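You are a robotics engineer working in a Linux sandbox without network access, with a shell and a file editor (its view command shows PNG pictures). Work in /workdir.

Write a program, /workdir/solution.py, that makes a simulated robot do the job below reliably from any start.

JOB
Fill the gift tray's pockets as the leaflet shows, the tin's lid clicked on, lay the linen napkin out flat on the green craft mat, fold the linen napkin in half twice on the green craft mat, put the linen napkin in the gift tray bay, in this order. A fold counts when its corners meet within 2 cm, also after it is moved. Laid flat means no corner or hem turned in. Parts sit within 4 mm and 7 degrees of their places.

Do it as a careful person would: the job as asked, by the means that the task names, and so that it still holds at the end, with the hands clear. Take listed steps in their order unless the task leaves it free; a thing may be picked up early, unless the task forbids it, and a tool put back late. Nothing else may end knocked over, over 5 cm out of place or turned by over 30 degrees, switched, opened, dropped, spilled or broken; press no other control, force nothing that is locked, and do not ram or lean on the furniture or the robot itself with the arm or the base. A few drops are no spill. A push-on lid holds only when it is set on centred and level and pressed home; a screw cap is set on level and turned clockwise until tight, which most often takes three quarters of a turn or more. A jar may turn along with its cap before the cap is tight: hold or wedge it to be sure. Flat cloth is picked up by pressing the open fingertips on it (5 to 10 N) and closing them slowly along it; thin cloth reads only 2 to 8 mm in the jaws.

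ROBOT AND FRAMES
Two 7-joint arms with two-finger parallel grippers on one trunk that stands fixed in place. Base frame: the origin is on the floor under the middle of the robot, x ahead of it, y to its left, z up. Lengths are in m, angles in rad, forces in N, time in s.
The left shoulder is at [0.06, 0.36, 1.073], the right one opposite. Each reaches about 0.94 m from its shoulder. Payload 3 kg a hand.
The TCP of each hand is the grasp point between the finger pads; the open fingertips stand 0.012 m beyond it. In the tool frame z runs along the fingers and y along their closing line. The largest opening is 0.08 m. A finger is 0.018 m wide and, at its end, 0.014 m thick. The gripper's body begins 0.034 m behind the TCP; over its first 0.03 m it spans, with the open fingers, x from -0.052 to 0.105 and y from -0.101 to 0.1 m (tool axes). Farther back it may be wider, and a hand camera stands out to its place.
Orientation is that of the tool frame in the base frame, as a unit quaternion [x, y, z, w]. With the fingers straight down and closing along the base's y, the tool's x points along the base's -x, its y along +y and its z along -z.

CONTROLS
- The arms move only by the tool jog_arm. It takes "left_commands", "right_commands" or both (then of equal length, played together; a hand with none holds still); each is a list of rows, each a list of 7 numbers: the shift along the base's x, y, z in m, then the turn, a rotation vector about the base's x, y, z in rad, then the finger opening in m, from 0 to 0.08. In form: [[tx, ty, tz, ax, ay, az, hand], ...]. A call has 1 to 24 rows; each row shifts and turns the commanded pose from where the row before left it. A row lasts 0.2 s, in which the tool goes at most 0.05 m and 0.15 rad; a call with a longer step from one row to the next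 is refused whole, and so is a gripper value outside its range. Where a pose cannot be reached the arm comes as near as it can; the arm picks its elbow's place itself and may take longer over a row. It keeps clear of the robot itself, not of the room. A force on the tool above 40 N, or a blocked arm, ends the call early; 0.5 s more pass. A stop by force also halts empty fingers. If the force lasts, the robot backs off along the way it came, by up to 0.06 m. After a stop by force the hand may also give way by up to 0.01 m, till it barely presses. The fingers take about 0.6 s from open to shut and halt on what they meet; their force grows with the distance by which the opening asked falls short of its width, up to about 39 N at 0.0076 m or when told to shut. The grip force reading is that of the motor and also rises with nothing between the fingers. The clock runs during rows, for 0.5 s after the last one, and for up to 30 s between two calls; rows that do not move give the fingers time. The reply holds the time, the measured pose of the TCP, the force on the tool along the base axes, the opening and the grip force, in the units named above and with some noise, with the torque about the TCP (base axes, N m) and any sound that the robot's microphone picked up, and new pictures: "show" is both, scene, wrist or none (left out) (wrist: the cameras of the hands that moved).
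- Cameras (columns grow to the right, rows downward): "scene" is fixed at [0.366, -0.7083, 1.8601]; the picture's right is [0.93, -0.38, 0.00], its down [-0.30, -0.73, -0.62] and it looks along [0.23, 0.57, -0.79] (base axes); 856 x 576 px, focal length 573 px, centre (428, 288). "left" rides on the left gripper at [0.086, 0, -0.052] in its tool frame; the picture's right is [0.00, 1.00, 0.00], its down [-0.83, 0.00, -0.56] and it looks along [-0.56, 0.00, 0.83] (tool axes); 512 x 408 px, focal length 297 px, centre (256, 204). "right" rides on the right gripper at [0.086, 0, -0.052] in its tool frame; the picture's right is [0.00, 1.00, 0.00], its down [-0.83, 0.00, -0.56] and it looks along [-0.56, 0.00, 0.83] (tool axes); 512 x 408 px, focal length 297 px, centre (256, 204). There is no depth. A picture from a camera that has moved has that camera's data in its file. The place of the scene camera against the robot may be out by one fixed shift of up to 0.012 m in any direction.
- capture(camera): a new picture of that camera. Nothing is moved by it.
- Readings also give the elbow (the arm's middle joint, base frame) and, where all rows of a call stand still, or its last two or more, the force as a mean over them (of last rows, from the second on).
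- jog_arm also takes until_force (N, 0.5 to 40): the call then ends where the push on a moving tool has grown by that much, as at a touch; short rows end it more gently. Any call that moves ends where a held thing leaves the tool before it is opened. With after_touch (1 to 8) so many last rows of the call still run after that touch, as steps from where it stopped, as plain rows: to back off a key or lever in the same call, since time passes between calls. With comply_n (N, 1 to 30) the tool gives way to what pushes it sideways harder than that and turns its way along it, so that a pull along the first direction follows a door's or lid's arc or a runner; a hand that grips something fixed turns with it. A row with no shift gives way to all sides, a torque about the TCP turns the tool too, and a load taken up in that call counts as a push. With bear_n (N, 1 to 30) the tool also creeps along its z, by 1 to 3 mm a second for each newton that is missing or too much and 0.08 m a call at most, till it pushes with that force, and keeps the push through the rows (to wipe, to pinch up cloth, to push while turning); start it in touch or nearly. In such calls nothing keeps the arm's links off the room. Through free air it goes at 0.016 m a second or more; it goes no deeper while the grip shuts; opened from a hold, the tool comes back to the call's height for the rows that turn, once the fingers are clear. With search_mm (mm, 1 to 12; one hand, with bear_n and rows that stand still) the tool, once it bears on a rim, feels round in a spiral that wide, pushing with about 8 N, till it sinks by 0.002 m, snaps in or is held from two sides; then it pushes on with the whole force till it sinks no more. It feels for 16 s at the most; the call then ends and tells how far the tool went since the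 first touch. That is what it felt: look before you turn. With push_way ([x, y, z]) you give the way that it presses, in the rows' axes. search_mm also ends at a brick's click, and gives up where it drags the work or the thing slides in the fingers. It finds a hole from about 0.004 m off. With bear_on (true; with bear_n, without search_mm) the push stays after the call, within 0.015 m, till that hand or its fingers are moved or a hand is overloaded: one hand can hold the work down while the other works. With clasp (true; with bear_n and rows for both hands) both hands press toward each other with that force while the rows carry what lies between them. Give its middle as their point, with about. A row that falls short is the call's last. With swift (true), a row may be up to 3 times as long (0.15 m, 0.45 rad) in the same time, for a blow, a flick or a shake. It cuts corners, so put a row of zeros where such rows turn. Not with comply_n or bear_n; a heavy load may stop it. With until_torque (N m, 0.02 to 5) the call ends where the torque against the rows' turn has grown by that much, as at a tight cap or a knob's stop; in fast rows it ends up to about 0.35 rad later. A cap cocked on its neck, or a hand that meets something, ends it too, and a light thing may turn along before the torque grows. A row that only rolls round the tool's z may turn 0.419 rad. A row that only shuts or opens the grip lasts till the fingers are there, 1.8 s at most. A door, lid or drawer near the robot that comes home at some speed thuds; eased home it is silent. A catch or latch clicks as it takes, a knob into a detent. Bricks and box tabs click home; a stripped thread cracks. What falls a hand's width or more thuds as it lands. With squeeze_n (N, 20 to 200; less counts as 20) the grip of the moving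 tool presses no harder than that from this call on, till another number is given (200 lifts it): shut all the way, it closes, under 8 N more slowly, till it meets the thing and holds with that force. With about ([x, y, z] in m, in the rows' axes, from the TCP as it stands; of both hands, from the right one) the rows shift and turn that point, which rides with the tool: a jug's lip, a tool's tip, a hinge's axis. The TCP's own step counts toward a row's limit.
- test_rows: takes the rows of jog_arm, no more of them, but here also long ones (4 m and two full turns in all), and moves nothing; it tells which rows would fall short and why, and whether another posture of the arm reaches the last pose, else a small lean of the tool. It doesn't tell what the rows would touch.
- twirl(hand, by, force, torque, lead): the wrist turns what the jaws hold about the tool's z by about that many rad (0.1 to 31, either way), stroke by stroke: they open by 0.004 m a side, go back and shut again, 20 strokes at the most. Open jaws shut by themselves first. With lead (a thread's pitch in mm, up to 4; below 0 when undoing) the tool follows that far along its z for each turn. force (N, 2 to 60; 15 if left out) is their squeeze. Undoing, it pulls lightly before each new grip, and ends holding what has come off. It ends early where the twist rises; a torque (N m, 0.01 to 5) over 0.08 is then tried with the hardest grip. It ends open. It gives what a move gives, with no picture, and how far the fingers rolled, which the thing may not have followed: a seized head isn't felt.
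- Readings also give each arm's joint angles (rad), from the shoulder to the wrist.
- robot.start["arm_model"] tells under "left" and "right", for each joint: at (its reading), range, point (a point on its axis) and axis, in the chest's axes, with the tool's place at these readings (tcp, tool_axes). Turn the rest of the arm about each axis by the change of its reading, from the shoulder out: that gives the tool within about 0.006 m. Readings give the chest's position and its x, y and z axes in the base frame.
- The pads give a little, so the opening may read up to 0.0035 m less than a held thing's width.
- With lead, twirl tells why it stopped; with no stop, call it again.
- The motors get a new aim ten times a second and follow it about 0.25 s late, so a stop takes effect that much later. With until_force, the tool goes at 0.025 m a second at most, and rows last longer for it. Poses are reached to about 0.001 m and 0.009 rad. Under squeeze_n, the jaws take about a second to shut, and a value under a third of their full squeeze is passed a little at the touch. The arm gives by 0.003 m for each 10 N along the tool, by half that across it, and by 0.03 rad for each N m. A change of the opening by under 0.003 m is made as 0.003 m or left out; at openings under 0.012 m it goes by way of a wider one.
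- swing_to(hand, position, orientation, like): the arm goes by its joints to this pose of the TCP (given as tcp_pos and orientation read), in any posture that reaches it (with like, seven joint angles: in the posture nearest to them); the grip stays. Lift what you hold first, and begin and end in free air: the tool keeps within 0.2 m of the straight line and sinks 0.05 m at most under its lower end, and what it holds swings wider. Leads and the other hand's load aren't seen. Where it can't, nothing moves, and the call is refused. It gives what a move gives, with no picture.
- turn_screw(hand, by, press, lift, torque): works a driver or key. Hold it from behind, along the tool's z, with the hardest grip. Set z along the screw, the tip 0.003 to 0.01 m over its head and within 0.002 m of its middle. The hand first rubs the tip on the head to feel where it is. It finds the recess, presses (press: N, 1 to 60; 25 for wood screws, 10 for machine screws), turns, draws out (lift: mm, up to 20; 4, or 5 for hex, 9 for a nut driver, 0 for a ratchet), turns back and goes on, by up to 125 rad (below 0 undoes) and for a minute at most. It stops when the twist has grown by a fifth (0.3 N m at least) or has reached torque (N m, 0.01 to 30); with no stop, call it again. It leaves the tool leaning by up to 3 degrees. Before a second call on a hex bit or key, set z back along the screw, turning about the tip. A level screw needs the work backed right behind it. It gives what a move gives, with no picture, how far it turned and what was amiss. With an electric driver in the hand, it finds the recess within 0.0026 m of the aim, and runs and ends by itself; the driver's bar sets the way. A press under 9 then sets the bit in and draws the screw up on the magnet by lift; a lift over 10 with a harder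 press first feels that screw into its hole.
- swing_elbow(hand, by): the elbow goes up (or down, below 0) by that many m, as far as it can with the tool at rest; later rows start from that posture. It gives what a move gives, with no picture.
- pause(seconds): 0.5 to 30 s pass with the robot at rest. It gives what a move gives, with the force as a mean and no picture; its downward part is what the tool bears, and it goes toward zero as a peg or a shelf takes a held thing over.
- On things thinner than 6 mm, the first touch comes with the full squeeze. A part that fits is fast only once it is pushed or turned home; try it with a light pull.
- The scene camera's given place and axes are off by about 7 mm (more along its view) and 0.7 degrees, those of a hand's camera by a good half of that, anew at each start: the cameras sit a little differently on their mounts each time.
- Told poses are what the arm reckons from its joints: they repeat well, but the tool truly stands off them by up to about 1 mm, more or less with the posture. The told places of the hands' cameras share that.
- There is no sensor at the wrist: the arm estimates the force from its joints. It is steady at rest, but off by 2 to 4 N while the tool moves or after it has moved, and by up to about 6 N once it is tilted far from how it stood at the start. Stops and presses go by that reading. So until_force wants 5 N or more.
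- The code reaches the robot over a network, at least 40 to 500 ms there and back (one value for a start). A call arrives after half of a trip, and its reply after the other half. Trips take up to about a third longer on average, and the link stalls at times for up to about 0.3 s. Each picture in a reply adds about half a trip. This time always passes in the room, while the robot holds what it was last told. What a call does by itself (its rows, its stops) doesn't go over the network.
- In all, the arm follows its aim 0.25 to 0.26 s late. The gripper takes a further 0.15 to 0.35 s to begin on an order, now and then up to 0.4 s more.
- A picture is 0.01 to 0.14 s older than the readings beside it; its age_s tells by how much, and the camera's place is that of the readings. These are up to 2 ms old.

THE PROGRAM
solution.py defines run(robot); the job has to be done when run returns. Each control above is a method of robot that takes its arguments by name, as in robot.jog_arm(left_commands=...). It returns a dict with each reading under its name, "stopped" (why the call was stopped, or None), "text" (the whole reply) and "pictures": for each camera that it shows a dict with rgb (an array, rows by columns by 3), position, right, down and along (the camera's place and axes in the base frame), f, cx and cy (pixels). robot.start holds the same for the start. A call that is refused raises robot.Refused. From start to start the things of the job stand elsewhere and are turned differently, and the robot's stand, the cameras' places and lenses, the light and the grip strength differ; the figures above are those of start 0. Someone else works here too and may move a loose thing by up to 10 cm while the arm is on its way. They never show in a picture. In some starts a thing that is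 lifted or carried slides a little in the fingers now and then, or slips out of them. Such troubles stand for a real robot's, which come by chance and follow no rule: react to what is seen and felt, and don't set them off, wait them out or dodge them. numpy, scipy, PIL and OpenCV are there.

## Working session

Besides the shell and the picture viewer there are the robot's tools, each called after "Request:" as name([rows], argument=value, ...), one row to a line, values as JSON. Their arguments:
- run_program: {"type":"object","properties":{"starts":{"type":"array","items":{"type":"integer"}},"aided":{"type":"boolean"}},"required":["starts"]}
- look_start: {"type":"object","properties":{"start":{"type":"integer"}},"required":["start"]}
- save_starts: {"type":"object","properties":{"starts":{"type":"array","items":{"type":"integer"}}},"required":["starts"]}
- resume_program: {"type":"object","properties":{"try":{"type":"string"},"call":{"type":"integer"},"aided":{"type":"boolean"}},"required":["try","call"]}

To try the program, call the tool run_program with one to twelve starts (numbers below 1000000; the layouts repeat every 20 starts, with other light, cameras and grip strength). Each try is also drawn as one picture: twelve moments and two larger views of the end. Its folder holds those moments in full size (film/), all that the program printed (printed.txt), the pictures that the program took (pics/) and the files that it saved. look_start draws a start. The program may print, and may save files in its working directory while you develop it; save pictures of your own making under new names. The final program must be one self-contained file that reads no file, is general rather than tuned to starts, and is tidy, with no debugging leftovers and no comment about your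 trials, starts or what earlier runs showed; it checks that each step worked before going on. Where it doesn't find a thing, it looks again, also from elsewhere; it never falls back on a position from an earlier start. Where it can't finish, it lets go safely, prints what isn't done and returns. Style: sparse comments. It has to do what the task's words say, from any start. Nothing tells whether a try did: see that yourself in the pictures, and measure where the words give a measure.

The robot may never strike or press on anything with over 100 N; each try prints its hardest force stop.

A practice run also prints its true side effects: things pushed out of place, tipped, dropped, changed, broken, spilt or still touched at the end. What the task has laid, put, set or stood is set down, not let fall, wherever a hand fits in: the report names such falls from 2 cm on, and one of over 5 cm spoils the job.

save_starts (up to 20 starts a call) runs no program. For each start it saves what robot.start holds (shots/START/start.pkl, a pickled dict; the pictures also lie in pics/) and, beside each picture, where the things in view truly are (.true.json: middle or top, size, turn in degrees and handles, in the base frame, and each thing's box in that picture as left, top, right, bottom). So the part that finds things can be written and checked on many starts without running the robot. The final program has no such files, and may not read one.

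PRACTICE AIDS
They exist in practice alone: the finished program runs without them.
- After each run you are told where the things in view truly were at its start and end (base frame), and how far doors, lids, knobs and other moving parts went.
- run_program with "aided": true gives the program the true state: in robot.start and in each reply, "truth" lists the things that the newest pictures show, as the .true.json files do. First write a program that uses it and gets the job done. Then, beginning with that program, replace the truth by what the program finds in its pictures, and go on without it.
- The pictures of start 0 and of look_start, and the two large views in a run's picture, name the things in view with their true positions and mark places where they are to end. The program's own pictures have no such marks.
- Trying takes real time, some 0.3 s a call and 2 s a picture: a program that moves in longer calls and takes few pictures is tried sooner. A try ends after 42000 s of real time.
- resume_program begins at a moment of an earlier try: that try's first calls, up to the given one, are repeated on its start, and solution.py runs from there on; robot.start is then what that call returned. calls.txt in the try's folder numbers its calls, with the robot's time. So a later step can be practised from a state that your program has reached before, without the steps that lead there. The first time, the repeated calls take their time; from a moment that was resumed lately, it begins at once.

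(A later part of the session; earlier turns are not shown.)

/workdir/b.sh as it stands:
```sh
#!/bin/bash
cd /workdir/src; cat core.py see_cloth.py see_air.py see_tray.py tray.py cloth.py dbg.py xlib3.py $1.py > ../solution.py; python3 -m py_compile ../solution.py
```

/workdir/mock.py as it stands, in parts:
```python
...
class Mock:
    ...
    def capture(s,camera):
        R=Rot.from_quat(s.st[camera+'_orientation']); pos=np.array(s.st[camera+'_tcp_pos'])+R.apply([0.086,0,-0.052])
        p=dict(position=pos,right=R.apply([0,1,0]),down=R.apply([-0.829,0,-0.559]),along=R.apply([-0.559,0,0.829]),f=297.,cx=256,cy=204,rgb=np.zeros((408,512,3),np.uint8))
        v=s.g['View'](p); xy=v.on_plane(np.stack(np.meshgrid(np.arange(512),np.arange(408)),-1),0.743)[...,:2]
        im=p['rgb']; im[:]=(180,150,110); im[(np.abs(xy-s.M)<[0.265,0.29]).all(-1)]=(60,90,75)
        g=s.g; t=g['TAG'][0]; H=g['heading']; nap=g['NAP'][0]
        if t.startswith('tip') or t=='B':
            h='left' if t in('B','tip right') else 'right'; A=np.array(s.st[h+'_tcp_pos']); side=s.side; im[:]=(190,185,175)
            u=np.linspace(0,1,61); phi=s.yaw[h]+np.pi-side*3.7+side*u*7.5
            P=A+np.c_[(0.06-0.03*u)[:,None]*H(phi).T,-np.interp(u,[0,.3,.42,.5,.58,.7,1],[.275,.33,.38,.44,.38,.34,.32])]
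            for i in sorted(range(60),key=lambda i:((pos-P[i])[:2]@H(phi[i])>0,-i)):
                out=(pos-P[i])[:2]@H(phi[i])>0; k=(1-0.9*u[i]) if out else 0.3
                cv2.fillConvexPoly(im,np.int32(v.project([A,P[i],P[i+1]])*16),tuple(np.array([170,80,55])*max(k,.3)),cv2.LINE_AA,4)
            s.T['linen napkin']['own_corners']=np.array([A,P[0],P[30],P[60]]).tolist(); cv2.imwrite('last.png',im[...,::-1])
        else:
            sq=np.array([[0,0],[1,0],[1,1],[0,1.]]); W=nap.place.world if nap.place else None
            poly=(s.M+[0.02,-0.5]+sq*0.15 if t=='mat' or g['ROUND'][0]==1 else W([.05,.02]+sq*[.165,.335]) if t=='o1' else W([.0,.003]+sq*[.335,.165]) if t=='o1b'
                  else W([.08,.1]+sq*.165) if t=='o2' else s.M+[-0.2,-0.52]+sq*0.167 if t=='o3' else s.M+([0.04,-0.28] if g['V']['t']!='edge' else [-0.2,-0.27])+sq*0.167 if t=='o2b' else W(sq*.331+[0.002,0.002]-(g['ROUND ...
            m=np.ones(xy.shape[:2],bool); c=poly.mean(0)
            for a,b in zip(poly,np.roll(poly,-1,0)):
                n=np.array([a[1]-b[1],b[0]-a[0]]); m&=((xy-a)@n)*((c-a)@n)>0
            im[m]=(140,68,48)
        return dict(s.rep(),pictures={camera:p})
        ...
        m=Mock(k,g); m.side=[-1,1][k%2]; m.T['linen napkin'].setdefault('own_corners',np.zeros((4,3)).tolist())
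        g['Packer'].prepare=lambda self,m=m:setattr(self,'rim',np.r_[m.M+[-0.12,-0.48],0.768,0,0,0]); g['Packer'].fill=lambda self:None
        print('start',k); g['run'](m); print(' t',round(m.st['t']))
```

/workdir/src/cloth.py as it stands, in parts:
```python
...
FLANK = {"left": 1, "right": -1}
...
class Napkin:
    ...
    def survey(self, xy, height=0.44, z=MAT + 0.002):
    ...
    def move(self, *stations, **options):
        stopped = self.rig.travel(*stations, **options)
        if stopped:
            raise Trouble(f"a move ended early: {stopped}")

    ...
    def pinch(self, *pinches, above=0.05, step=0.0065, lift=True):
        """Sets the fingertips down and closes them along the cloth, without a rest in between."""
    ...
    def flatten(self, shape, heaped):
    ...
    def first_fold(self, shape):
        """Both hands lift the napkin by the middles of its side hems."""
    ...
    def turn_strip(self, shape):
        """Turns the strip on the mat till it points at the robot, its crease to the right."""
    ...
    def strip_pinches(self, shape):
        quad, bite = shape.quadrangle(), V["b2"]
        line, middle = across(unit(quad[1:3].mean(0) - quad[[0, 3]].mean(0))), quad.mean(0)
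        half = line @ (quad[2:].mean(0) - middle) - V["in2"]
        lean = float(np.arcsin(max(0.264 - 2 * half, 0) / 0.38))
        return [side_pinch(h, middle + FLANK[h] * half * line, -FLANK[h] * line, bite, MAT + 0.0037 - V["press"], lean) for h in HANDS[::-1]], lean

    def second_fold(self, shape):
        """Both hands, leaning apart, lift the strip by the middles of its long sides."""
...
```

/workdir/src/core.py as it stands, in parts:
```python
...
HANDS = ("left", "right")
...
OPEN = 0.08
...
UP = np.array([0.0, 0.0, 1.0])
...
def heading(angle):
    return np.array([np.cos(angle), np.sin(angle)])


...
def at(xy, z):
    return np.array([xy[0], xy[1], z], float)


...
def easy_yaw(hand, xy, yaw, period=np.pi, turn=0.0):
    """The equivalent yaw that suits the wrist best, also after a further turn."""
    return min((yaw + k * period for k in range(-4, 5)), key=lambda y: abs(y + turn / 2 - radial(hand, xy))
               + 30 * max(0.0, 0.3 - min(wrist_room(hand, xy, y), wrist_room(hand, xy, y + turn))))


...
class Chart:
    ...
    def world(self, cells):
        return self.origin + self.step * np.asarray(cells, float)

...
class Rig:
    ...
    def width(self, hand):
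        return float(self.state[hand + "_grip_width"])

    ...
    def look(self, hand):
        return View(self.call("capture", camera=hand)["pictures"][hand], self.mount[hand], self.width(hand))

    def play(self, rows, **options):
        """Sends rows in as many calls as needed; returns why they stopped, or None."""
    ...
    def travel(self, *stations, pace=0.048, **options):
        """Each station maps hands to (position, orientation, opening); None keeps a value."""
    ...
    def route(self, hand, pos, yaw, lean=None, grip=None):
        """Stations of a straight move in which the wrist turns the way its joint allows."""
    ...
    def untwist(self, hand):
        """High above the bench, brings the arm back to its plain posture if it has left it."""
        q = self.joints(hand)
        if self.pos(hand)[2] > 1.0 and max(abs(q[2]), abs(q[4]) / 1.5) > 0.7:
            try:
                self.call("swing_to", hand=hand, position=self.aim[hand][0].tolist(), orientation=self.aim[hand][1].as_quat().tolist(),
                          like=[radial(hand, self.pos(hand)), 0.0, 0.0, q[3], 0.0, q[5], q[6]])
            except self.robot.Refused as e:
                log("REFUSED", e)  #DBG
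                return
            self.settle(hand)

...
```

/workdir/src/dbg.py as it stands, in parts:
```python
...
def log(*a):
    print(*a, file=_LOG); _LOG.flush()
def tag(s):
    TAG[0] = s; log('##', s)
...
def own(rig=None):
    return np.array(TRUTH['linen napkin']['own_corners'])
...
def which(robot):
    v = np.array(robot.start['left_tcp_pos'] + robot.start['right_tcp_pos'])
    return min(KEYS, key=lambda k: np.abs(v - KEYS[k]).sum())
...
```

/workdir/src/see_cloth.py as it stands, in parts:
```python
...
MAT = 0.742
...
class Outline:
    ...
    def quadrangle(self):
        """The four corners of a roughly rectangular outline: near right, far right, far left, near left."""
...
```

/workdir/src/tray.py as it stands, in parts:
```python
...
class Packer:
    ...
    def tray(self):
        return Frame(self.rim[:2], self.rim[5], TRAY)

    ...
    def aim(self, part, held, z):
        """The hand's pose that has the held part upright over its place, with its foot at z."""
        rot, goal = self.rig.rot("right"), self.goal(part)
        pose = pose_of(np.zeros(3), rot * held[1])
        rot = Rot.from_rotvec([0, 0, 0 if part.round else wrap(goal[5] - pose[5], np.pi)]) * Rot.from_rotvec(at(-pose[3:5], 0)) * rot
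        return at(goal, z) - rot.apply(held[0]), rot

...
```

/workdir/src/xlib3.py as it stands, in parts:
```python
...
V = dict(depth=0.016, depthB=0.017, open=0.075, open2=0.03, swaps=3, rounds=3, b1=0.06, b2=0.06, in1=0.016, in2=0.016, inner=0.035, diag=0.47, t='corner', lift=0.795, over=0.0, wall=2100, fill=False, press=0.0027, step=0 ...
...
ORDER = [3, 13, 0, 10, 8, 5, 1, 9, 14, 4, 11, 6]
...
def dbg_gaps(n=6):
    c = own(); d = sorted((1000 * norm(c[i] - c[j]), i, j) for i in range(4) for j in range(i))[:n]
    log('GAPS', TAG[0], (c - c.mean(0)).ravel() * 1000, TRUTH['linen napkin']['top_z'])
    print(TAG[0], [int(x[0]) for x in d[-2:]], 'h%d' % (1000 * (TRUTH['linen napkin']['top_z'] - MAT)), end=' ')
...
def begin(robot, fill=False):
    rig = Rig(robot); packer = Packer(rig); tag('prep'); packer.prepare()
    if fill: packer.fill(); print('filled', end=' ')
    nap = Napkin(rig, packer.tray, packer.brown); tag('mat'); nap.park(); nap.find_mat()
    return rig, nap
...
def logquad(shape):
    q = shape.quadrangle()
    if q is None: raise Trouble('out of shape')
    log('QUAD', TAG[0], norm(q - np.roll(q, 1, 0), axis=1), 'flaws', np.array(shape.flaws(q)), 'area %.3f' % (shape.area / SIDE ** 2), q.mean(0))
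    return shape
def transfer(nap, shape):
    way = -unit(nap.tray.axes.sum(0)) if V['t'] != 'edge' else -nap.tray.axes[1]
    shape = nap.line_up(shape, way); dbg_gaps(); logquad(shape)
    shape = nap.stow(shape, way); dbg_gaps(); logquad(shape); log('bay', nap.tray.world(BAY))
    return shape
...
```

```bash
cd /workdir; sed -i 's/like=\[radial(hand, self.pos(hand)), 0.0/like=[radial(hand, self.pos(hand)) * (-1 if hand == "left" else 1), 0.0/' src/core.py; grep -n "like=" src/core.py
cat > src/x24.py <<'E'
TRIALS = [(0.08, 0.005, 0.0065), (0.08, 0.0027, 0.0065), (0.08, 0.008, 0.0065), (0.08, 0.005, 0.0033), (0.06, 0.008, 0.0065), (0.08, 0.005, 0.013)]
def ends(bottom):
    c = own(); top = [i for i in range(4) if i not in bottom]
    return np.array([c[sorted(l, key=lambda i: c[i, 0])] for l in (top, bottom)])[..., :2] * 1000
def trial(nap, shape, bottom):
    rig = nap.rig; tag('X'); a = ends(bottom)
    pinches, lean = nap.strip_pinches(shape)
    nap.pinch(*pinches, above=0.04, step=V['step'], lift=False); b = ends(bottom); w = [rig.width(h) for h in HANDS]
    d = ((b - a)[..., 0] * [1, -1]).round().astype(int)
    log('TRIAL', V['b2'], V['press'], V['step'], 'before', (a[0] - a[1]).round().tolist(), 'len', (a[:, 1, 0] - a[:, 0, 0]).round(), 'moved', d.tolist(), 'side', (b - a)[..., 1].round().tolist(), w)
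    print('%d/%d/%d:' % (V['b2'] * 1e3, V['press'] * 1e3, V['step'] * 1e3), *d.ravel(), 'w%d' % (w[0] * 1e4), end='; ')
    rows = [[0, 0, 0, 0, 0, 0.02 * (-1) ** i, o] for i, o in enumerate([*np.linspace(0.014, 0.08, 9), 0.08, 0.08, 0.08])]
    rig.play({h: rows for h in HANDS}); rig.grip.update({h: OPEN for h in HANDS})
    rig.travel({h: (rig.aim[h][0] + [0, FLANK[h] * y, z],) for h, y, z in zip(HANDS, (0, 0), (0.04, 0.04))})
    rig.travel({'right': (rig.aim['right'][0] + [0, -0.16, 0.1],)})
    return nap.survey(shape.centre, 0.38, MAT + 0.003)
@guarded
def run(robot):
    k = which(robot); i = ORDER.index(k); V.update(wall=1900, inner=[0.03, 0.04][i % 2]); rig, nap = begin(robot)
    tag('o'); shape = nap.flatten(nap.survey(nap.tray.world([0.21, 0.065])), True); print('@%d' % rig.ncall, end=' ')
    bottom = list(np.argsort(own()[:, 0])[:2])
    shape = nap.first_fold(shape); dbg_gaps(2); logquad(shape)
    shape = nap.turn_strip(shape); dbg_gaps(2); logquad(shape)
    for j in range(3):
        V['b2'], V['press'], V['step'] = TRIALS[(i + 2 * j + (i // 6) * (j > 0)) % 6]
        shape = logquad(trial(nap, shape, bottom))
    V['b2'], V['press'], V['step'] = TRIALS[[0, 2, 3][i % 3]]; a = ends(bottom); log('before', (a[0] - a[1]).round().tolist(), 'len', (a[:, 1, 0] - a[:, 0, 0]).round())
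    print('pre', (a[0] - a[1])[:, 0].round().astype(int), end=' ')
    shape = nap.second_fold(shape); dbg_gaps(); logquad(shape)
    transfer(nap, shape)
E
python3 - <<'E'
p='/workdir/mock.py'; s=open(p).read()
s=s.replace("g['Packer'].prepare=lambda self,m=m:setattr(self,'rim',np.r_[m.M+[-0.12,-0.48],0.768,0,0,0])","g['Packer'].prepare=lambda self,m=m:(setattr(self,'rim',np.r_[m.M+[-0.12,-0.48],0.768,0,0,0]),setattr(self,'brown',0.37))")
s=s.replace("if t=='o1b'","if t in('o1b','X')")
open(p,'w').write(s)
E
./b.sh x24 && python3 mock.py 3 13 0 1 2>&1 | cut -c1-330
```

```text
271:                          like=[radial(hand, self.pos(hand)) * (-1 if hand == "left" else 1), 0.0, 0.0, q[3], 0.0, q[5], q[6]])
start 3
r20/20 l20/15 ..B20/16 u-164 =1.00 =1.00 @75 o1 [72, 139] h66 o1b [72, 139] h66 80/5/6: 0 0 0 0 w20; 80/8/6: 0 0 0 0 w20; 60/8/6: 0 0 0 0 w20; pre [72 42] o2 [321, 442] h66 o2b [321, 442] h66 o3 [321, 442] h66  t 252
start 13
r20/20 l20/15 ..B20/16 u-155 =1.00 =1.00 @75 o1 [72, 139] h66 o1b [72, 139] h66 80/2/6: 0 0 0 0 w20; 80/5/3: 0 0 0 0 w20; 80/5/13: 0 0 0 0 w20; pre [72 42] o2 [321, 442] h66 o2b [321, 442] h66 o3 [321, 442] h66  t 255
start 0
r20/20 l20/16 ..B20/16 u85 =1.00 =1.00 @76 o1 [72, 139] h66 o1b [72, 139] h66 80/8/6: 0 0 0 0 w20; 60/8/6: 0 0 0 0 w20; 80/5/6: 0 0 0 0 w20; pre [29 33] o2 [321, 442] h66 o2b [321, 442] h66 o3 [321, 442] h66  t 253
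start 1
r20/20 l20/15 ..B20/16 u-197 =1.00 =1.00 @75 o1 [72, 139] h66 o1b [72, 139] h66 80/5/6: 0 0 0 0 w20; 80/5/3: 0 0 0 0 w20; 80/5/13: 0 0 0 0 w20; pre [72 42] o2 [321, 442] h66 o2b [321, 442] h66 o3 [321, 442] h66  t 251
```

```bash
cd /workdir; cat >> src/xlib3.py <<'E'
def closeups(nap, shape):
    rig = nap.rig; tag('V'); q = shape.quadrangle()
    try:
        for way, z, lean in ((-0.75 * np.pi, 0.05, 0.3), (-0.75 * np.pi, 0.12, -0.2)):
            yaw = easy_yaw('left', q[2], way, 2 * np.pi); p = at(q[2] + heading(way) * 0.03, MAT + z)
            nap.move(*rig.route('left', p + UP * 0.06 * (z < 0.1), yaw, lean, OPEN), {'left': (p,)}); rig.look('left')
    except Trouble as e: log('no closeup', e)
E
sed -i 's/^    transfer(nap, shape)$/    closeups(nap, shape); transfer(nap, shape)/' src/x24.py; ./b.sh x24 && python3 mock.py 3 1 2>&1 | cut -c1-130
```

```text
start 3
r20/20 l20/15 ..B20/16 u-164 =1.00 =1.00 @75 o1 [72, 139] h66 o1b [72, 139] h66 80/5/6: 0 0 0 0 w20; 80/8/6: 0 0 0 0 w20; 60/8/6: 
start 1
r20/20 l20/15 ..B20/16 u-197 =1.00 =1.00 @75 o1 [72, 139] h66 o1b [72, 139] h66 80/5/6: 0 0 0 0 w20; 80/5/3: 0 0 0 0 w20; 80/5/13:
```

Request:
run_program(starts=[3,13,0,10,8,5,1,9,14,4,11,6], aided=true)

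```text
start 3: the program ran to its end; ended at 410 s after 251 calls; force stops 0; side effects: none; picture: runs/037_start3/film.png
truly, at the start (base frame, m): votive cup middle [0.761, -0.034, 0.757], turned -99.0 degrees; candle tin middle [0.593, -0.197, 0.76], turned -96.0 degrees; sealed scent vial middle [0.505, -0.171, 0.771], turned -41.0 degrees; matchbox middle [0.493, -0.279, 0.758], turned -96.0 degrees; votive candle middle [0.679, -0.232, 0.765], turned -35.0 degrees; tin lid middle [0.436, -0.179, 0.746], turned 97.0 degrees; linen napkin middle [0.776, 0.136, 0.762], its own corners [[0.732, 0.038, 0.745], [0.84, 0.094, 0.741], [0.839, 0.115, 0.75], [0.679, 0.201, 0.756]], 22% lying open; green craft mat top [0.685, 0.55, 0.742], turned -90.0 degrees; gift tray bay top [0.565, 0.107, 0.745], turned -90.0 degrees; wooden gift tray middle [0.565, 0.07, 0.754], turned -90.0 degrees
truly, at the end (base frame, m): votive cup middle [0.761, -0.034, 0.757], turned -99.0 degrees; candle tin middle [0.593, -0.197, 0.76], turned -96.0 degrees; sealed scent vial middle [0.505, -0.171, 0.771], turned -41.0 degrees; matchbox middle [0.493, -0.279, 0.758], turned -96.0 degrees; votive candle middle [0.679, -0.232, 0.765], turned -35.0 degrees; tin lid middle [0.436, -0.179, 0.746], turned 97.0 degrees; linen napkin middle [0.478, 0.333, 0.744], its own corners [[0.62, 0.296, 0.746], [0.593, 0.336, 0.743], [0.38, 0.496, 0.662], [0.416, 0.235, 0.741]], 34% lying open; green craft mat top [0.685, 0.55, 0.742], turned -90.0 degrees; gift tray bay top [0.565, 0.107, 0.745], turned -90.0 degrees; blue flower glass middle [0.665, -0.425, 0.77], turned -90.0 degrees; wooden gift tray middle [0.565, 0.07, 0.754], turned -90.0 degrees; blue flower glass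 middle [0.635, -0.51, 0.77], turned -90.0 degrees
r19/23 l22/51 ....?r22/24 l19/19 .B19/17 u85 =0.97 =1.00 =1.00 =1.00 r19/22 l19/16 ....B19/12 u85 =0.34 END o the napkin could not be laid flat

start 13: the program ran to its end; ended at 385 s after 224 calls; force stops 0; side effects: none; picture: runs/037_start13/film.png
truly, at the start (base frame, m): votive cup middle [0.565, -0.218, 0.757], turned -53.0 degrees; candle tin middle [0.458, -0.227, 0.76], turned 63.0 degrees; sealed scent vial middle [0.587, -0.102, 0.771], turned 136.0 degrees; matchbox middle [0.332, -0.257, 0.758], turned 76.0 degrees; votive candle middle [0.576, 0.0, 0.765], turned -36.0 degrees; tin lid middle [0.366, -0.16, 0.746], turned -17.0 degrees; linen napkin middle [0.626, 0.135, 0.762], its own corners [[0.582, 0.038, 0.745], [0.69, 0.094, 0.741], [0.689, 0.115, 0.75], [0.529, 0.2, 0.756]], 22% lying open; green craft mat top [0.535, 0.55, 0.742], turned -90.0 degrees; gift tray bay top [0.415, 0.107, 0.745], turned -90.0 degrees; gift set leaflet middle [0.776, -0.11, 0.883], turned -90.0 degrees; blue flower glass middle [0.605, -0.425, 0.77], turned -90.0 degrees; wooden gift tray middle [0.415, 0.07, 0.754], turned -90.0 degrees; blue flower glass middle [0.515, -0.425, 0.77], turned -90.0 degrees; blue flower glass middle [0.575, -0.505, 0.77], turned -90.0 degrees
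truly, at the end (base frame, m): votive cup middle [0.565, -0.218, 0.757], turned -53.0 degrees; candle tin middle [0.458, -0.227, 0.76], turned 63.0 degrees; sealed scent vial middle [0.587, -0.102, 0.771], turned 136.0 degrees; matchbox middle [0.332, -0.257, 0.758], turned 76.0 degrees; votive candle middle [0.576, 0.0, 0.765], turned -36.0 degrees; tin lid middle [0.366, -0.16, 0.746], turned -17.0 degrees; linen napkin middle [0.488, 0.424, 0.748], its own corners [[0.546, 0.246, 0.743], [0.657, 0.496, 0.746], [0.355, 0.615, 0.749], [0.33, 0.288, 0.743]], 76% lying open; green craft mat top [0.535, 0.55, 0.742], turned -90.0 degrees; gift tray bay top [0.415, 0.107, 0.745], turned -90.0 degrees; blue flower glass middle [0.515, -0.425, 0.77], turned -90.0 degrees; blue flower glass middle [0.605, -0.425, 0.77], turned -90.0 degrees; blue flower glass middle [0.485, -0.51, 0.77], turned -90.0 degrees; blue flower glass middle [0.575, -0.505, 0.77], turned -90.0 degrees; wooden gift tray middle [0.415, 0.07, 0.754], turned -90.0 degrees; gift set leaflet middle [0.776, -0.11, 0.883], turned -90.0 degrees; blue flower glass middle [0.665, -0.505, 0.77], turned -90.0 degrees
r16/25 l16/3 ?.???r16/21 l16/21 ..B23/23 u-155 =0.47 r16/22 l20/18 ..B20/17 u-155 =0.76 END o the napkin could not be laid flat

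start 0: the program ran to its end; ended at 453 s after 278 calls; force stops 0; side effects: none; picture: runs/037_start0/film.png
truly, at the start (base frame, m): votive cup middle [0.508, -0.338, 0.757], turned 92.0 degrees; candle tin middle [0.596, -0.443, 0.76], turned -38.0 degrees; sealed scent vial middle [0.672, -0.404, 0.771], turned 170.0 degrees; matchbox middle [0.62, -0.319, 0.758], turned -134.0 degrees; votive candle middle [0.746, -0.225, 0.765], turned -175.0 degrees; tin lid middle [0.479, -0.434, 0.746], turned 150.0 degrees; linen napkin middle [0.776, -0.015, 0.762], its own corners [[0.731, -0.112, 0.745], [0.84, -0.056, 0.741], [0.839, -0.035, 0.75], [0.679, 0.05, 0.756]], 22% lying open; green craft mat top [0.685, 0.4, 0.742], turned -90.0 degrees; gift tray bay top [0.565, -0.043, 0.745], turned -90.0 degrees; blue flower glass middle [0.635, -0.66, 0.77], turned -90.0 degrees; centring bar middle [0.65, -0.81, 0.747], turned -90.0 degrees; centring bar middle [0.65, -0.87, 0.747], turned -90.0 degrees; blue flower glass middle [0.665, -0.575, 0.77], turned -90.0 degrees; blue flower glass middle [0.725, -0.655, 0.77], turned -90.0 degrees; centring bar middle [0.65, -0.93, 0.747], turned -90.0 degrees; centring bar middle [0.65, -0.99, 0.747], turned -90.0 degrees
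truly, at the end (base frame, m): votive cup middle [0.508, -0.338, 0.757], turned 92.0 degrees; candle tin middle [0.596, -0.443, 0.76], turned -38.0 degrees; sealed scent vial middle [0.672, -0.404, 0.771], turned 170.0 degrees; matchbox middle [0.62, -0.319, 0.758], turned -134.0 degrees; votive candle middle [0.746, -0.225, 0.765], turned -175.0 degrees; tin lid middle [0.479, -0.434, 0.746], turned 150.0 degrees; linen napkin middle [0.622, 0.327, 0.744], its own corners [[0.787, 0.189, 0.743], [0.778, 0.42, 0.744], [0.459, 0.416, 0.759], [0.479, 0.146, 0.743]], 80% lying open; green craft mat top [0.685, 0.4, 0.742], turned -90.0 degrees; gift tray bay top [0.565, -0.043, 0.745], turned -90.0 degrees; blue flower glass middle [0.665, -0.575, 0.77], turned -90.0 degrees; wooden gift tray middle [0.565, -0.08, 0.754], turned -90.0 degrees; blue flower glass middle [0.635, -0.66, 0.77], turned -90.0 degrees
r18/22 l16/15 .??.?r23/21 l18/16 ..???r18/22 l18/18 .?..?..B18/28 u-183 =0.80 =0.81 =0.80 =0.80 END o the napkin could not be laid flat

start 10: the program ran to its end; ended at 509 s after 278 calls; force stops 0; side effects: none; picture: runs/037_start10/film.png
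truly, at the start (base frame, m): votive cup middle [0.674, -0.354, 0.757], turned -152.0 degrees; candle tin middle [0.466, -0.235, 0.76], turned 153.0 degrees; sealed scent vial middle [0.683, -0.142, 0.771], turned 180.0 degrees; matchbox middle [0.672, -0.209, 0.758], turned 166.0 degrees; votive candle middle [0.471, -0.322, 0.765], turned 105.0 degrees; tin lid middle [0.365, -0.192, 0.746], turned -157.0 degrees; linen napkin middle [0.676, 0.085, 0.762], its own corners [[0.632, -0.012, 0.745], [0.74, 0.044, 0.741], [0.739, 0.065, 0.75], [0.579, 0.15, 0.756]], 22% lying open; green craft mat top [0.585, 0.5, 0.742], turned -90.0 degrees; gift tray bay top [0.465, 0.057, 0.745], turned -90.0 degrees; wooden gift tray middle [0.465, 0.02, 0.754], turned -90.0 degrees; gift set leaflet middle [0.823, -0.152, 0.883], turned -89.0 degrees; blue flower glass middle [0.565, -0.475, 0.77], turned -90.0 degrees; blue flower glass middle [0.655, -0.475, 0.77], turned -90.0 degrees
truly, at the end (base frame, m): votive cup middle [0.674, -0.354, 0.757], turned -152.0 degrees; candle tin middle [0.466, -0.235, 0.76], turned 153.0 degrees; sealed scent vial middle [0.683, -0.142, 0.771], turned 180.0 degrees; matchbox middle [0.672, -0.209, 0.758], turned 166.0 degrees; votive candle middle [0.471, -0.322, 0.765], turned 105.0 degrees; tin lid middle [0.365, -0.192, 0.746], turned -157.0 degrees; linen napkin middle [0.47, 0.04, 0.749], its own corners [[0.561, 0.101, 0.747], [0.571, 0.066, 0.764], [0.557, 0.113, 0.747], [0.555, 0.119, 0.746]], 27% lying open; green craft mat top [0.585, 0.5, 0.742], turned -90.0 degrees; gift tray bay top [0.465, 0.057, 0.745], turned -90.0 degrees; wooden gift tray middle [0.465, 0.02, 0.754], turned -90.0 degrees; blue flower glass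 middle [0.565, -0.475, 0.77], turned -90.0 degrees; blue flower glass middle [0.535, -0.56, 0.77], turned -90.0 degrees; blue flower glass middle [0.655, -0.475, 0.77], turned -90.0 degrees; gift set leaflet middle [0.823, -0.152, 0.883], turned -89.0 degrees; blue flower glass middle [0.625, -0.555, 0.77], turned -90.0 degrees
r23/25 l23/34 .B15/13 u85 =0.54 r19/24 l19/10 ??....B15/11 u85 =0.97 =0.99 @184 o1 [13, 18] h19 o1b [12, 18] h19 80/5/3: 38 39 32 30 w61; 80/5/13: 36 32 34 31 w34; 80/2/6: 38 33 33 30 w42; pre [ -8 -12] o2 [43, 48] h22 o2b [43, 48] h22 o3 [51, 58] h34

start 8: the program ran to its end; ended at 383 s after 196 calls; force stops 0; side effects: none; picture: runs/037_start8/film.png
truly, at the start (base frame, m): votive cup middle [0.778, -0.318, 0.757], turned 174.0 degrees; candle tin middle [0.584, -0.365, 0.76], turned -40.0 degrees; sealed scent vial middle [0.519, -0.469, 0.771], turned 91.0 degrees; matchbox middle [0.461, -0.464, 0.758], turned -105.0 degrees; votive candle middle [0.711, -0.451, 0.765], turned -81.0 degrees; tin lid middle [0.48, -0.34, 0.746], turned 174.0 degrees; linen napkin middle [0.776, -0.065, 0.762], its own corners [[0.731, -0.162, 0.745], [0.84, -0.106, 0.741], [0.839, -0.085, 0.75], [0.679, 0.0, 0.756]], 22% lying open; green craft mat top [0.685, 0.35, 0.742], turned -90.0 degrees; gift tray bay top [0.565, -0.093, 0.745], turned -90.0 degrees; wooden gift tray middle [0.565, -0.13, 0.754], turned -90.0 degrees; gift set leaflet middle [0.925, -0.302, 0.883], turned -90.0 degrees; blue flower glass middle [0.665, -0.625, 0.77], turned -90.0 degrees; blue flower glass middle [0.755, -0.625, 0.77], turned -90.0 degrees
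truly, at the end (base frame, m): votive cup middle [0.778, -0.318, 0.757], turned 174.0 degrees; candle tin middle [0.584, -0.365, 0.76], turned -40.0 degrees; sealed scent vial middle [0.519, -0.469, 0.771], turned 91.0 degrees; matchbox middle [0.461, -0.464, 0.758], turned -105.0 degrees; votive candle middle [0.711, -0.451, 0.765], turned -81.0 degrees; tin lid middle [0.48, -0.34, 0.746], turned 174.0 degrees; linen napkin middle [0.8, 0.142, 0.745], its own corners [[0.895, 0.21, 0.744], [0.835, 0.238, 0.743], [0.888, 0.21, 0.743], [0.882, 0.228, 0.743]], 27% lying open; green craft mat top [0.685, 0.35, 0.742], turned -90.0 degrees; gift tray bay top [0.565, -0.093, 0.745], turned -90.0 degrees; wooden gift tray middle [0.565, -0.13, 0.754], turned -90.0 degrees; blue flower glass middle [0.665, -0.625, 0.77], turned -90.0 degrees; gift set leaflet middle [0.925, -0.302, 0.883], turned -90.0 degrees; blue flower glass middle [0.635, -0.71, 0.77], turned -90.0 degrees
r16/25 l20/15 ?..B20/25 u-190 =0.87 =0.98 =0.99 @112 o1 [34, 47] h17 o1b [34, 45] h18 60/8/6: 34 26 27 25 w20; 80/5/6: 41 30 36 21 w31; 80/8/6: 41 33 35 28 w35; pre [32 22] o2 [60, 72] h33 o2b [60, 72] h25 END T the left hand holds no cloth

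start 5: the program ran to its end; ended at 710 s after 393 calls; force stops 1, the hardest at 40 N; side effects: none; picture: runs/037_start5/film.png
truly, at the start (base frame, m): votive cup middle [0.483, -0.305, 0.757], turned 3.0 degrees; candle tin middle [0.415, -0.437, 0.76], turned 149.0 degrees; sealed scent vial middle [0.609, -0.315, 0.771], turned -116.0 degrees; matchbox middle [0.604, -0.382, 0.758], turned -148.0 degrees; votive candle middle [0.589, -0.201, 0.765], turned 43.0 degrees; tin lid middle [0.332, -0.335, 0.746], turned -162.0 degrees; linen napkin middle [0.626, -0.015, 0.762], its own corners [[0.581, -0.112, 0.745], [0.69, -0.056, 0.741], [0.689, -0.035, 0.75], [0.529, 0.05, 0.756]], 22% lying open; green craft mat top [0.535, 0.4, 0.742], turned -90.0 degrees; gift tray bay top [0.415, -0.043, 0.745], turned -90.0 degrees; wooden gift tray middle [0.415, -0.08, 0.754], turned -90.0 degrees; gift set leaflet middle [0.776, -0.26, 0.883], turned -90.0 degrees
truly, at the end (base frame, m): votive cup middle [0.483, -0.305, 0.757], turned 3.0 degrees; candle tin middle [0.415, -0.437, 0.76], turned 149.0 degrees; sealed scent vial middle [0.609, -0.315, 0.771], turned -116.0 degrees; matchbox middle [0.604, -0.382, 0.758], turned -148.0 degrees; votive candle middle [0.589, -0.201, 0.765], turned 43.0 degrees; tin lid middle [0.332, -0.335, 0.746], turned -162.0 degrees; linen napkin middle [0.393, -0.032, 0.749], its own corners [[0.464, 0.05, 0.746], [0.442, 0.064, 0.748], [0.447, 0.065, 0.761], [0.448, 0.065, 0.754]], 26% lying open; green craft mat top [0.535, 0.4, 0.742], turned -90.0 degrees; gift tray bay top [0.415, -0.043, 0.745], turned -90.0 degrees; wooden gift tray middle [0.415, -0.08, 0.754], turned -90.0 degrees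; blue flower glass middle [0.515, -0.575, 0.77], turned -90.0 degrees; blue flower glass middle [0.605, -0.575, 0.77], turned -90.0 degrees; blue flower glass middle [0.485, -0.66, 0.77], turned -90.0 degrees; blue flower glass middle [0.575, -0.655, 0.77], turned -90.0 degrees; gift set leaflet middle [0.776, -0.26, 0.883], turned -90.0 degrees; blue flower glass middle [0.665, -0.655, 0.77], turned -90.0 degrees
r19/24 l16/16 ..B23/14 u85 !lay stopped in row 1 (left hand): the force on the too; r19/27 l16/5 .?...r19/21 l16/18 .?.???r22/22 l16/16 .B19/17 u-178 =0.93 =0.98 @299 o1 [8, 47] h30 o1b [8, 42] h32 80/5/13: 40 35 32 31 w62; 80/2/6: 38 30 31 26 w32; 80/5/3: 39 30 36 28 w41; pre [8 5] o2 [29, 30] h18 o2b [29, 29] h17 o3 [26, 27] h35

start 1: the program ran to its end; ended at 445 s after 209 calls; force stops 0; side effects: none; picture: runs/037_start1/film.png
truly, at the start (base frame, m): votive cup middle [0.532, -0.449, 0.757], turned 90.0 degrees; candle tin middle [0.453, -0.51, 0.76], turned 160.0 degrees; sealed scent vial middle [0.615, -0.415, 0.771], turned -29.0 degrees; matchbox middle [0.431, -0.372, 0.758], turned -137.0 degrees; votive candle middle [0.598, -0.321, 0.765], turned -151.0 degrees; tin lid middle [0.345, -0.414, 0.746], turned -131.0 degrees; linen napkin middle [0.626, -0.115, 0.762], its own corners [[0.581, -0.212, 0.745], [0.69, -0.156, 0.741], [0.689, -0.135, 0.75], [0.529, -0.05, 0.756]], 22% lying open; green craft mat top [0.535, 0.3, 0.742], turned -90.0 degrees; gift tray bay top [0.415, -0.143, 0.745], turned -90.0 degrees; wooden gift tray middle [0.415, -0.18, 0.754], turned -90.0 degrees; gift set leaflet middle [0.777, -0.363, 0.883], turned -90.0 degrees
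truly, at the end (base frame, m): votive cup middle [0.532, -0.449, 0.757], turned 90.0 degrees; candle tin middle [0.453, -0.51, 0.76], turned 160.0 degrees; sealed scent vial middle [0.615, -0.415, 0.771], turned -29.0 degrees; matchbox middle [0.431, -0.372, 0.758], turned -137.0 degrees; votive candle middle [0.598, -0.321, 0.765], turned -151.0 degrees; tin lid middle [0.345, -0.414, 0.746], turned -131.0 degrees; linen napkin middle [0.397, -0.144, 0.748], its own corners [[0.466, -0.057, 0.753], [0.461, -0.053, 0.747], [0.475, -0.063, 0.746], [0.468, -0.057, 0.75]], 27% lying open; green craft mat top [0.535, 0.3, 0.742], turned -90.0 degrees; gift tray bay top [0.415, -0.143, 0.745], turned -90.0 degrees; wooden gift tray middle [0.415, -0.18, 0.754], turned -90.0 degrees; blue flower glass middle [0.515, -0.675, 0.77], turned -90.0 degrees; blue flower glass middle [0.605, -0.675, 0.77], turned -90.0 degrees; blue flower glass middle [0.485, -0.76, 0.77], turned -90.0 degrees; blue flower glass middle [0.575, -0.755, 0.77], turned -90.0 degrees; gift set leaflet middle [0.777, -0.363, 0.883], turned -90.0 degrees; blue flower glass middle [0.665, -0.755, 0.77], turned -90.0 degrees
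r16/6 l0/16 l16/19 ?..B16/15 u-197 =0.98 =1.00 @116 o1 [6, 8] h13 o1b [6, 7] h13 80/5/6: 37 35 33 33 w32; 80/5/3: 36 35 31 30 w40; 80/5/13: 35 34 32 32 w32; pre [10  8] o2 [23, 27] h23 o2b [26, 28] h26 o3 [12, 17] h23

start 9: the program ran to its end; ended at 440 s after 220 calls; force stops 0; side effects: none; picture: runs/037_start9/film.png
truly, at the start (base frame, m): votive cup middle [0.63, -0.471, 0.757], turned 68.0 degrees; candle tin middle [0.646, -0.353, 0.76], turned 168.0 degrees; sealed scent vial middle [0.698, -0.198, 0.771], turned -1.0 degrees; matchbox middle [0.352, -0.392, 0.758], turned 131.0 degrees; votive candle middle [0.627, -0.232, 0.765], turned -11.0 degrees; tin lid middle [0.474, -0.409, 0.746], turned 142.0 degrees; linen napkin middle [0.676, -0.064, 0.762], its own corners [[0.632, -0.162, 0.745], [0.74, -0.106, 0.741], [0.739, -0.085, 0.75], [0.579, 0.001, 0.756]], 22% lying open; green craft mat top [0.585, 0.35, 0.742], turned -90.0 degrees; gift tray bay top [0.465, -0.093, 0.745], turned -90.0 degrees; wooden gift tray middle [0.465, -0.13, 0.754], turned -90.0 degrees; gift set leaflet middle [0.826, -0.31, 0.883], turned -90.0 degrees
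truly, at the end (base frame, m): votive cup middle [0.63, -0.471, 0.757], turned 68.0 degrees; candle tin middle [0.646, -0.353, 0.76], turned 168.0 degrees; sealed scent vial middle [0.698, -0.198, 0.771], turned -1.0 degrees; matchbox middle [0.352, -0.392, 0.758], turned 131.0 degrees; votive candle middle [0.627, -0.232, 0.765], turned -11.0 degrees; tin lid middle [0.474, -0.409, 0.746], turned 142.0 degrees; linen napkin middle [0.515, 0.244, 0.743], its own corners [[0.679, 0.071, 0.743], [0.348, 0.088, 0.744], [0.352, 0.413, 0.743], [0.668, 0.393, 0.743]], 99% lying open; green craft mat top [0.585, 0.35, 0.742], turned -90.0 degrees; gift tray bay top [0.465, -0.093, 0.745], turned -90.0 degrees; blue flower glass middle [0.565, -0.625, 0.77], turned -90.0 degrees; blue flower glass middle [0.535, -0.71, 0.77], turned -90.0 degrees; wooden gift tray middle [0.465, -0.13, 0.754], turned -90.0 degrees; blue flower glass middle [0.655, -0.625, 0.77], turned -90.0 degrees; blue flower glass middle [0.625, -0.705, 0.77], turned -90.0 degrees
r18/23 l18/35 .?..B17/17 u-188 =0.91 =0.99 =0.99 =0.99 r20/20 l18/15 .B5/25 .B22/24 u-188 =0.86 =0.98 =0.99 =0.99 END o the napkin could not be laid flat

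start 14: the program ran to its end; ended at 399 s after 223 calls; force stops 0; side effects: none; picture: runs/037_start14/film.png
truly, at the start (base frame, m): votive cup middle [0.675, -0.334, 0.757], turned 25.0 degrees; candle tin middle [0.345, -0.412, 0.76], turned 135.0 degrees; sealed scent vial middle [0.638, -0.412, 0.771], turned 144.0 degrees; matchbox middle [0.48, -0.37, 0.758], turned -15.0 degrees; votive candle middle [0.617, -0.218, 0.765], turned 87.0 degrees; tin lid middle [0.561, -0.339, 0.746], turned 86.0 degrees; linen napkin middle [0.676, -0.015, 0.762], its own corners [[0.631, -0.112, 0.745], [0.74, -0.056, 0.741], [0.739, -0.035, 0.75], [0.579, 0.05, 0.756]], 22% lying open; green craft mat top [0.585, 0.4, 0.742], turned -90.0 degrees; gift tray bay top [0.465, -0.043, 0.745], turned -90.0 degrees; gift set leaflet middle [0.826, -0.26, 0.883], turned -90.0 degrees; wooden gift tray middle [0.465, -0.08, 0.754], turned -90.0 degrees; blue flower glass middle [0.565, -0.575, 0.77], turned -90.0 degrees; blue flower glass middle [0.655, -0.575, 0.77], turned -90.0 degrees; blue flower glass middle [0.625, -0.655, 0.77], turned -90.0 degrees; blue flower glass middle [0.535, -0.66, 0.77], turned -90.0 degrees
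truly, at the end (base frame, m): votive cup middle [0.675, -0.334, 0.757], turned 25.0 degrees; candle tin middle [0.345, -0.412, 0.76], turned 135.0 degrees; sealed scent vial middle [0.638, -0.412, 0.771], turned 144.0 degrees; matchbox middle [0.48, -0.37, 0.758], turned -15.0 degrees; votive candle middle [0.617, -0.218, 0.765], turned 87.0 degrees; tin lid middle [0.561, -0.339, 0.746], turned 86.0 degrees; linen napkin middle [0.432, -0.034, 0.751], its own corners [[0.484, 0.065, 0.763], [0.484, 0.054, 0.751], [0.499, 0.055, 0.746], [0.476, 0.065, 0.75]], 24% lying open; green craft mat top [0.585, 0.4, 0.742], turned -90.0 degrees; gift tray bay top [0.465, -0.043, 0.745], turned -90.0 degrees; wooden gift tray middle [0.465, -0.08, 0.754], turned -90.0 degrees; blue flower glass middle [0.565, -0.575, 0.77], turned -90.0 degrees; blue flower glass middle [0.535, -0.66, 0.77], turned -90.0 degrees; blue flower glass middle [0.655, -0.575, 0.77], turned -90.0 degrees; blue flower glass middle [0.625, -0.655, 0.77], turned -90.0 degrees
r18/22 l18/17 ......B25/23 u-178 =0.98 =0.99 @128 o1 [8, 37] h21 o1b [8, 35] h21 80/8/6: 60 40 53 31 w32; 80/5/13: 28 35 28 16 w53; 80/2/6: 14 30 13 19 w35; pre [7 9] o2 [20, 24] h26 o2b [21, 24] h25 o3 [24, 25] h47

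start 4: the program ran to its end; ended at 485 s after 280 calls; force stops 0; side effects: none; picture: runs/037_start4/film.png
truly, at the start (base frame, m): votive cup middle [0.721, -0.265, 0.757], turned 170.0 degrees; candle tin middle [0.444, -0.401, 0.76], turned 67.0 degrees; sealed scent vial middle [0.439, -0.499, 0.771], turned -89.0 degrees; matchbox middle [0.662, -0.492, 0.758], turned 98.0 degrees; votive candle middle [0.526, -0.434, 0.765], turned 120.0 degrees; tin lid middle [0.507, -0.518, 0.746], turned -20.0 degrees; linen napkin middle [0.726, -0.115, 0.762], its own corners [[0.681, -0.212, 0.745], [0.79, -0.156, 0.741], [0.789, -0.135, 0.75], [0.629, -0.05, 0.756]], 22% lying open; green craft mat top [0.635, 0.3, 0.742], turned -90.0 degrees; gift tray bay top [0.515, -0.143, 0.745], turned -90.0 degrees; wooden gift tray middle [0.515, -0.18, 0.754], turned -90.0 degrees
truly, at the end (base frame, m): votive cup middle [0.721, -0.265, 0.757], turned 170.0 degrees; candle tin middle [0.444, -0.401, 0.76], turned 67.0 degrees; sealed scent vial middle [0.439, -0.499, 0.771], turned -89.0 degrees; matchbox middle [0.662, -0.492, 0.758], turned 98.0 degrees; votive candle middle [0.526, -0.434, 0.765], turned 120.0 degrees; tin lid middle [0.507, -0.518, 0.746], turned -20.0 degrees; linen napkin middle [0.503, -0.14, 0.748], its own corners [[0.577, -0.056, 0.747], [0.579, -0.057, 0.747], [0.573, -0.052, 0.746], [0.58, -0.056, 0.746]], 26% lying open; gift tray bay top [0.515, -0.143, 0.745], turned -90.0 degrees; wooden gift tray middle [0.515, -0.18, 0.754], turned -90.0 degrees; blue flower glass middle [0.615, -0.675, 0.77], turned -90.0 degrees; blue flower glass middle [0.585, -0.76, 0.77], turned -90.0 degrees; gift set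 leaflet middle [0.876, -0.36, 0.883], turned -90.0 degrees; blue flower glass middle [0.705, -0.675, 0.77], turned -90.0 degrees
r16/25 l16/18 ?..?.B16/18 u85 =0.50 r23/36 l16/19 ..B16/16 u-197 =0.98 =0.98 @187 o1 [4, 5] h15 o1b [3, 6] h15 80/5/3: 37 37 37 36 w44; 80/5/6: 39 36 38 35 w44; 80/8/6: 39 37 38 36 w44; pre [2 2] o2 [10, 11] h15 o2b [9, 11] h16 o3 [7, 8] h17

start 11: the program ran to its end; ended at 672 s after 345 calls; force stops 0; side effects: none; picture: runs/037_start11/film.png
truly, at the start (base frame, m): votive cup middle [0.45, -0.353, 0.757], turned -11.0 degrees; candle tin middle [0.664, -0.33, 0.76], turned -89.0 degrees; sealed scent vial middle [0.585, -0.439, 0.771], turned -143.0 degrees; matchbox middle [0.475, -0.431, 0.758], turned 53.0 degrees; votive candle middle [0.704, -0.15, 0.765], turned -119.0 degrees; tin lid middle [0.574, -0.312, 0.746], turned -103.0 degrees; linen napkin middle [0.726, -0.014, 0.762], its own corners [[0.682, -0.112, 0.745], [0.79, -0.056, 0.741], [0.789, -0.035, 0.75], [0.629, 0.051, 0.756]], 22% lying open; green craft mat top [0.635, 0.4, 0.742], turned -90.0 degrees; gift tray bay top [0.515, -0.043, 0.745], turned -90.0 degrees; wooden gift tray middle [0.515, -0.08, 0.754], turned -90.0 degrees; gift set leaflet middle [0.876, -0.26, 0.883], turned -90.0 degrees; blue flower glass middle [0.615, -0.575, 0.77], turned -90.0 degrees
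truly, at the end (base frame, m): votive cup middle [0.45, -0.353, 0.757], turned -11.0 degrees; candle tin middle [0.664, -0.33, 0.76], turned -89.0 degrees; sealed scent vial middle [0.585, -0.439, 0.771], turned -143.0 degrees; matchbox middle [0.475, -0.431, 0.758], turned 53.0 degrees; votive candle middle [0.704, -0.15, 0.765], turned -119.0 degrees; tin lid middle [0.574, -0.312, 0.746], turned -103.0 degrees; linen napkin middle [0.506, -0.046, 0.749], its own corners [[0.572, 0.045, 0.746], [0.579, 0.035, 0.755], [0.579, 0.036, 0.748], [0.601, 0.027, 0.749]], 27% lying open; gift tray bay top [0.515, -0.043, 0.745], turned -90.0 degrees; wooden gift tray middle [0.515, -0.08, 0.754], turned -90.0 degrees; blue flower glass middle [0.615, -0.575, 0.77], turned -90.0 degrees; blue flower glass middle [0.585, -0.66, 0.77], turned -90.0 degrees; gift set leaflet middle [0.876, -0.26, 0.883], turned -90.0 degrees; blue flower glass middle [0.705, -0.575, 0.77], turned -90.0 degrees
r19/21 l19/14 ...B19/15 u85 =0.55 r15/17 l19/20 ...???r25/10 l19/15 .?.B19/19 u85 =0.98 =0.97 @251 o1 [3, 7] h14 o1b [4, 7] h13 60/8/6: 39 27 31 25 w31; 80/2/6: 36 34 32 33 w34; 80/5/3: 41 34 37 30 w56; pre [11  9] o2 [25, 37] h22 o2b [25, 38] h23 o3 [24, 34] h24

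start 6: the program ran to its end; ended at 349 s after 197 calls; force stops 0; side effects: none; picture: runs/037_start6/film.png
truly, at the start (base frame, m): votive cup middle [0.606, -0.3, 0.757], turned 101.0 degrees; candle tin middle [0.448, -0.435, 0.76], turned -23.0 degrees; sealed scent vial middle [0.37, -0.523, 0.771], turned -58.0 degrees; matchbox middle [0.588, -0.438, 0.758], turned 23.0 degrees; votive candle middle [0.346, -0.327, 0.765], turned 159.0 degrees; tin lid middle [0.326, -0.438, 0.746], turned -118.0 degrees; linen napkin middle [0.626, -0.064, 0.762], its own corners [[0.582, -0.162, 0.745], [0.69, -0.106, 0.741], [0.689, -0.085, 0.75], [0.529, 0.001, 0.756]], 22% lying open; green craft mat top [0.535, 0.35, 0.742], turned -90.0 degrees; gift tray bay top [0.415, -0.093, 0.745], turned -90.0 degrees; wooden gift tray middle [0.415, -0.13, 0.754], turned -90.0 degrees; gift set leaflet middle [0.776, -0.31, 0.883], turned -90.0 degrees; blue flower glass middle [0.515, -0.625, 0.77], turned -90.0 degrees; blue flower glass middle [0.605, -0.625, 0.77], turned -90.0 degrees
truly, at the end (base frame, m): votive cup middle [0.606, -0.3, 0.757], turned 101.0 degrees; candle tin middle [0.448, -0.435, 0.76], turned -23.0 degrees; sealed scent vial middle [0.37, -0.523, 0.771], turned -58.0 degrees; matchbox middle [0.588, -0.438, 0.758], turned 23.0 degrees; votive candle middle [0.346, -0.327, 0.765], turned 159.0 degrees; tin lid middle [0.326, -0.438, 0.746], turned -118.0 degrees; linen napkin middle [0.418, -0.096, 0.751], its own corners [[0.496, -0.017, 0.746], [0.514, -0.047, 0.746], [0.521, -0.079, 0.768], [0.464, 0.013, 0.746]], 30% lying open; gift tray bay top [0.415, -0.093, 0.745], turned -90.0 degrees; wooden gift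 tray middle [0.415, -0.13, 0.754], turned -90.0 degrees; blue flower glass middle [0.515, -0.625, 0.77], turned -90.0 degrees; blue flower glass middle [0.605, -0.625, 0.77], turned -90.0 degrees; blue flower glass middle [0.485, -0.71, 0.77], turned -90.0 degrees; blue flower glass middle [0.575, -0.705, 0.77], turned -90.0 degrees; gift set leaflet middle [0.776, -0.31, 0.883], turned -90.0 degrees; blue flower glass middle [0.665, -0.705, 0.77], turned -90.0 degrees
r21/9 l18/14 ??.B18/23 u-188 =0.82 =0.99 @104 o1 [20, 42] h17 o1b [20, 41] h17 80/5/13: 51 27 52 22 w47; 80/8/6: 16 31 12 24 w30; 60/8/6: 21 20 19 20 w124; pre [18 19] o2 [75, 91] h33 o2b [82, 98] h33 o3 [78, 110] h38
```

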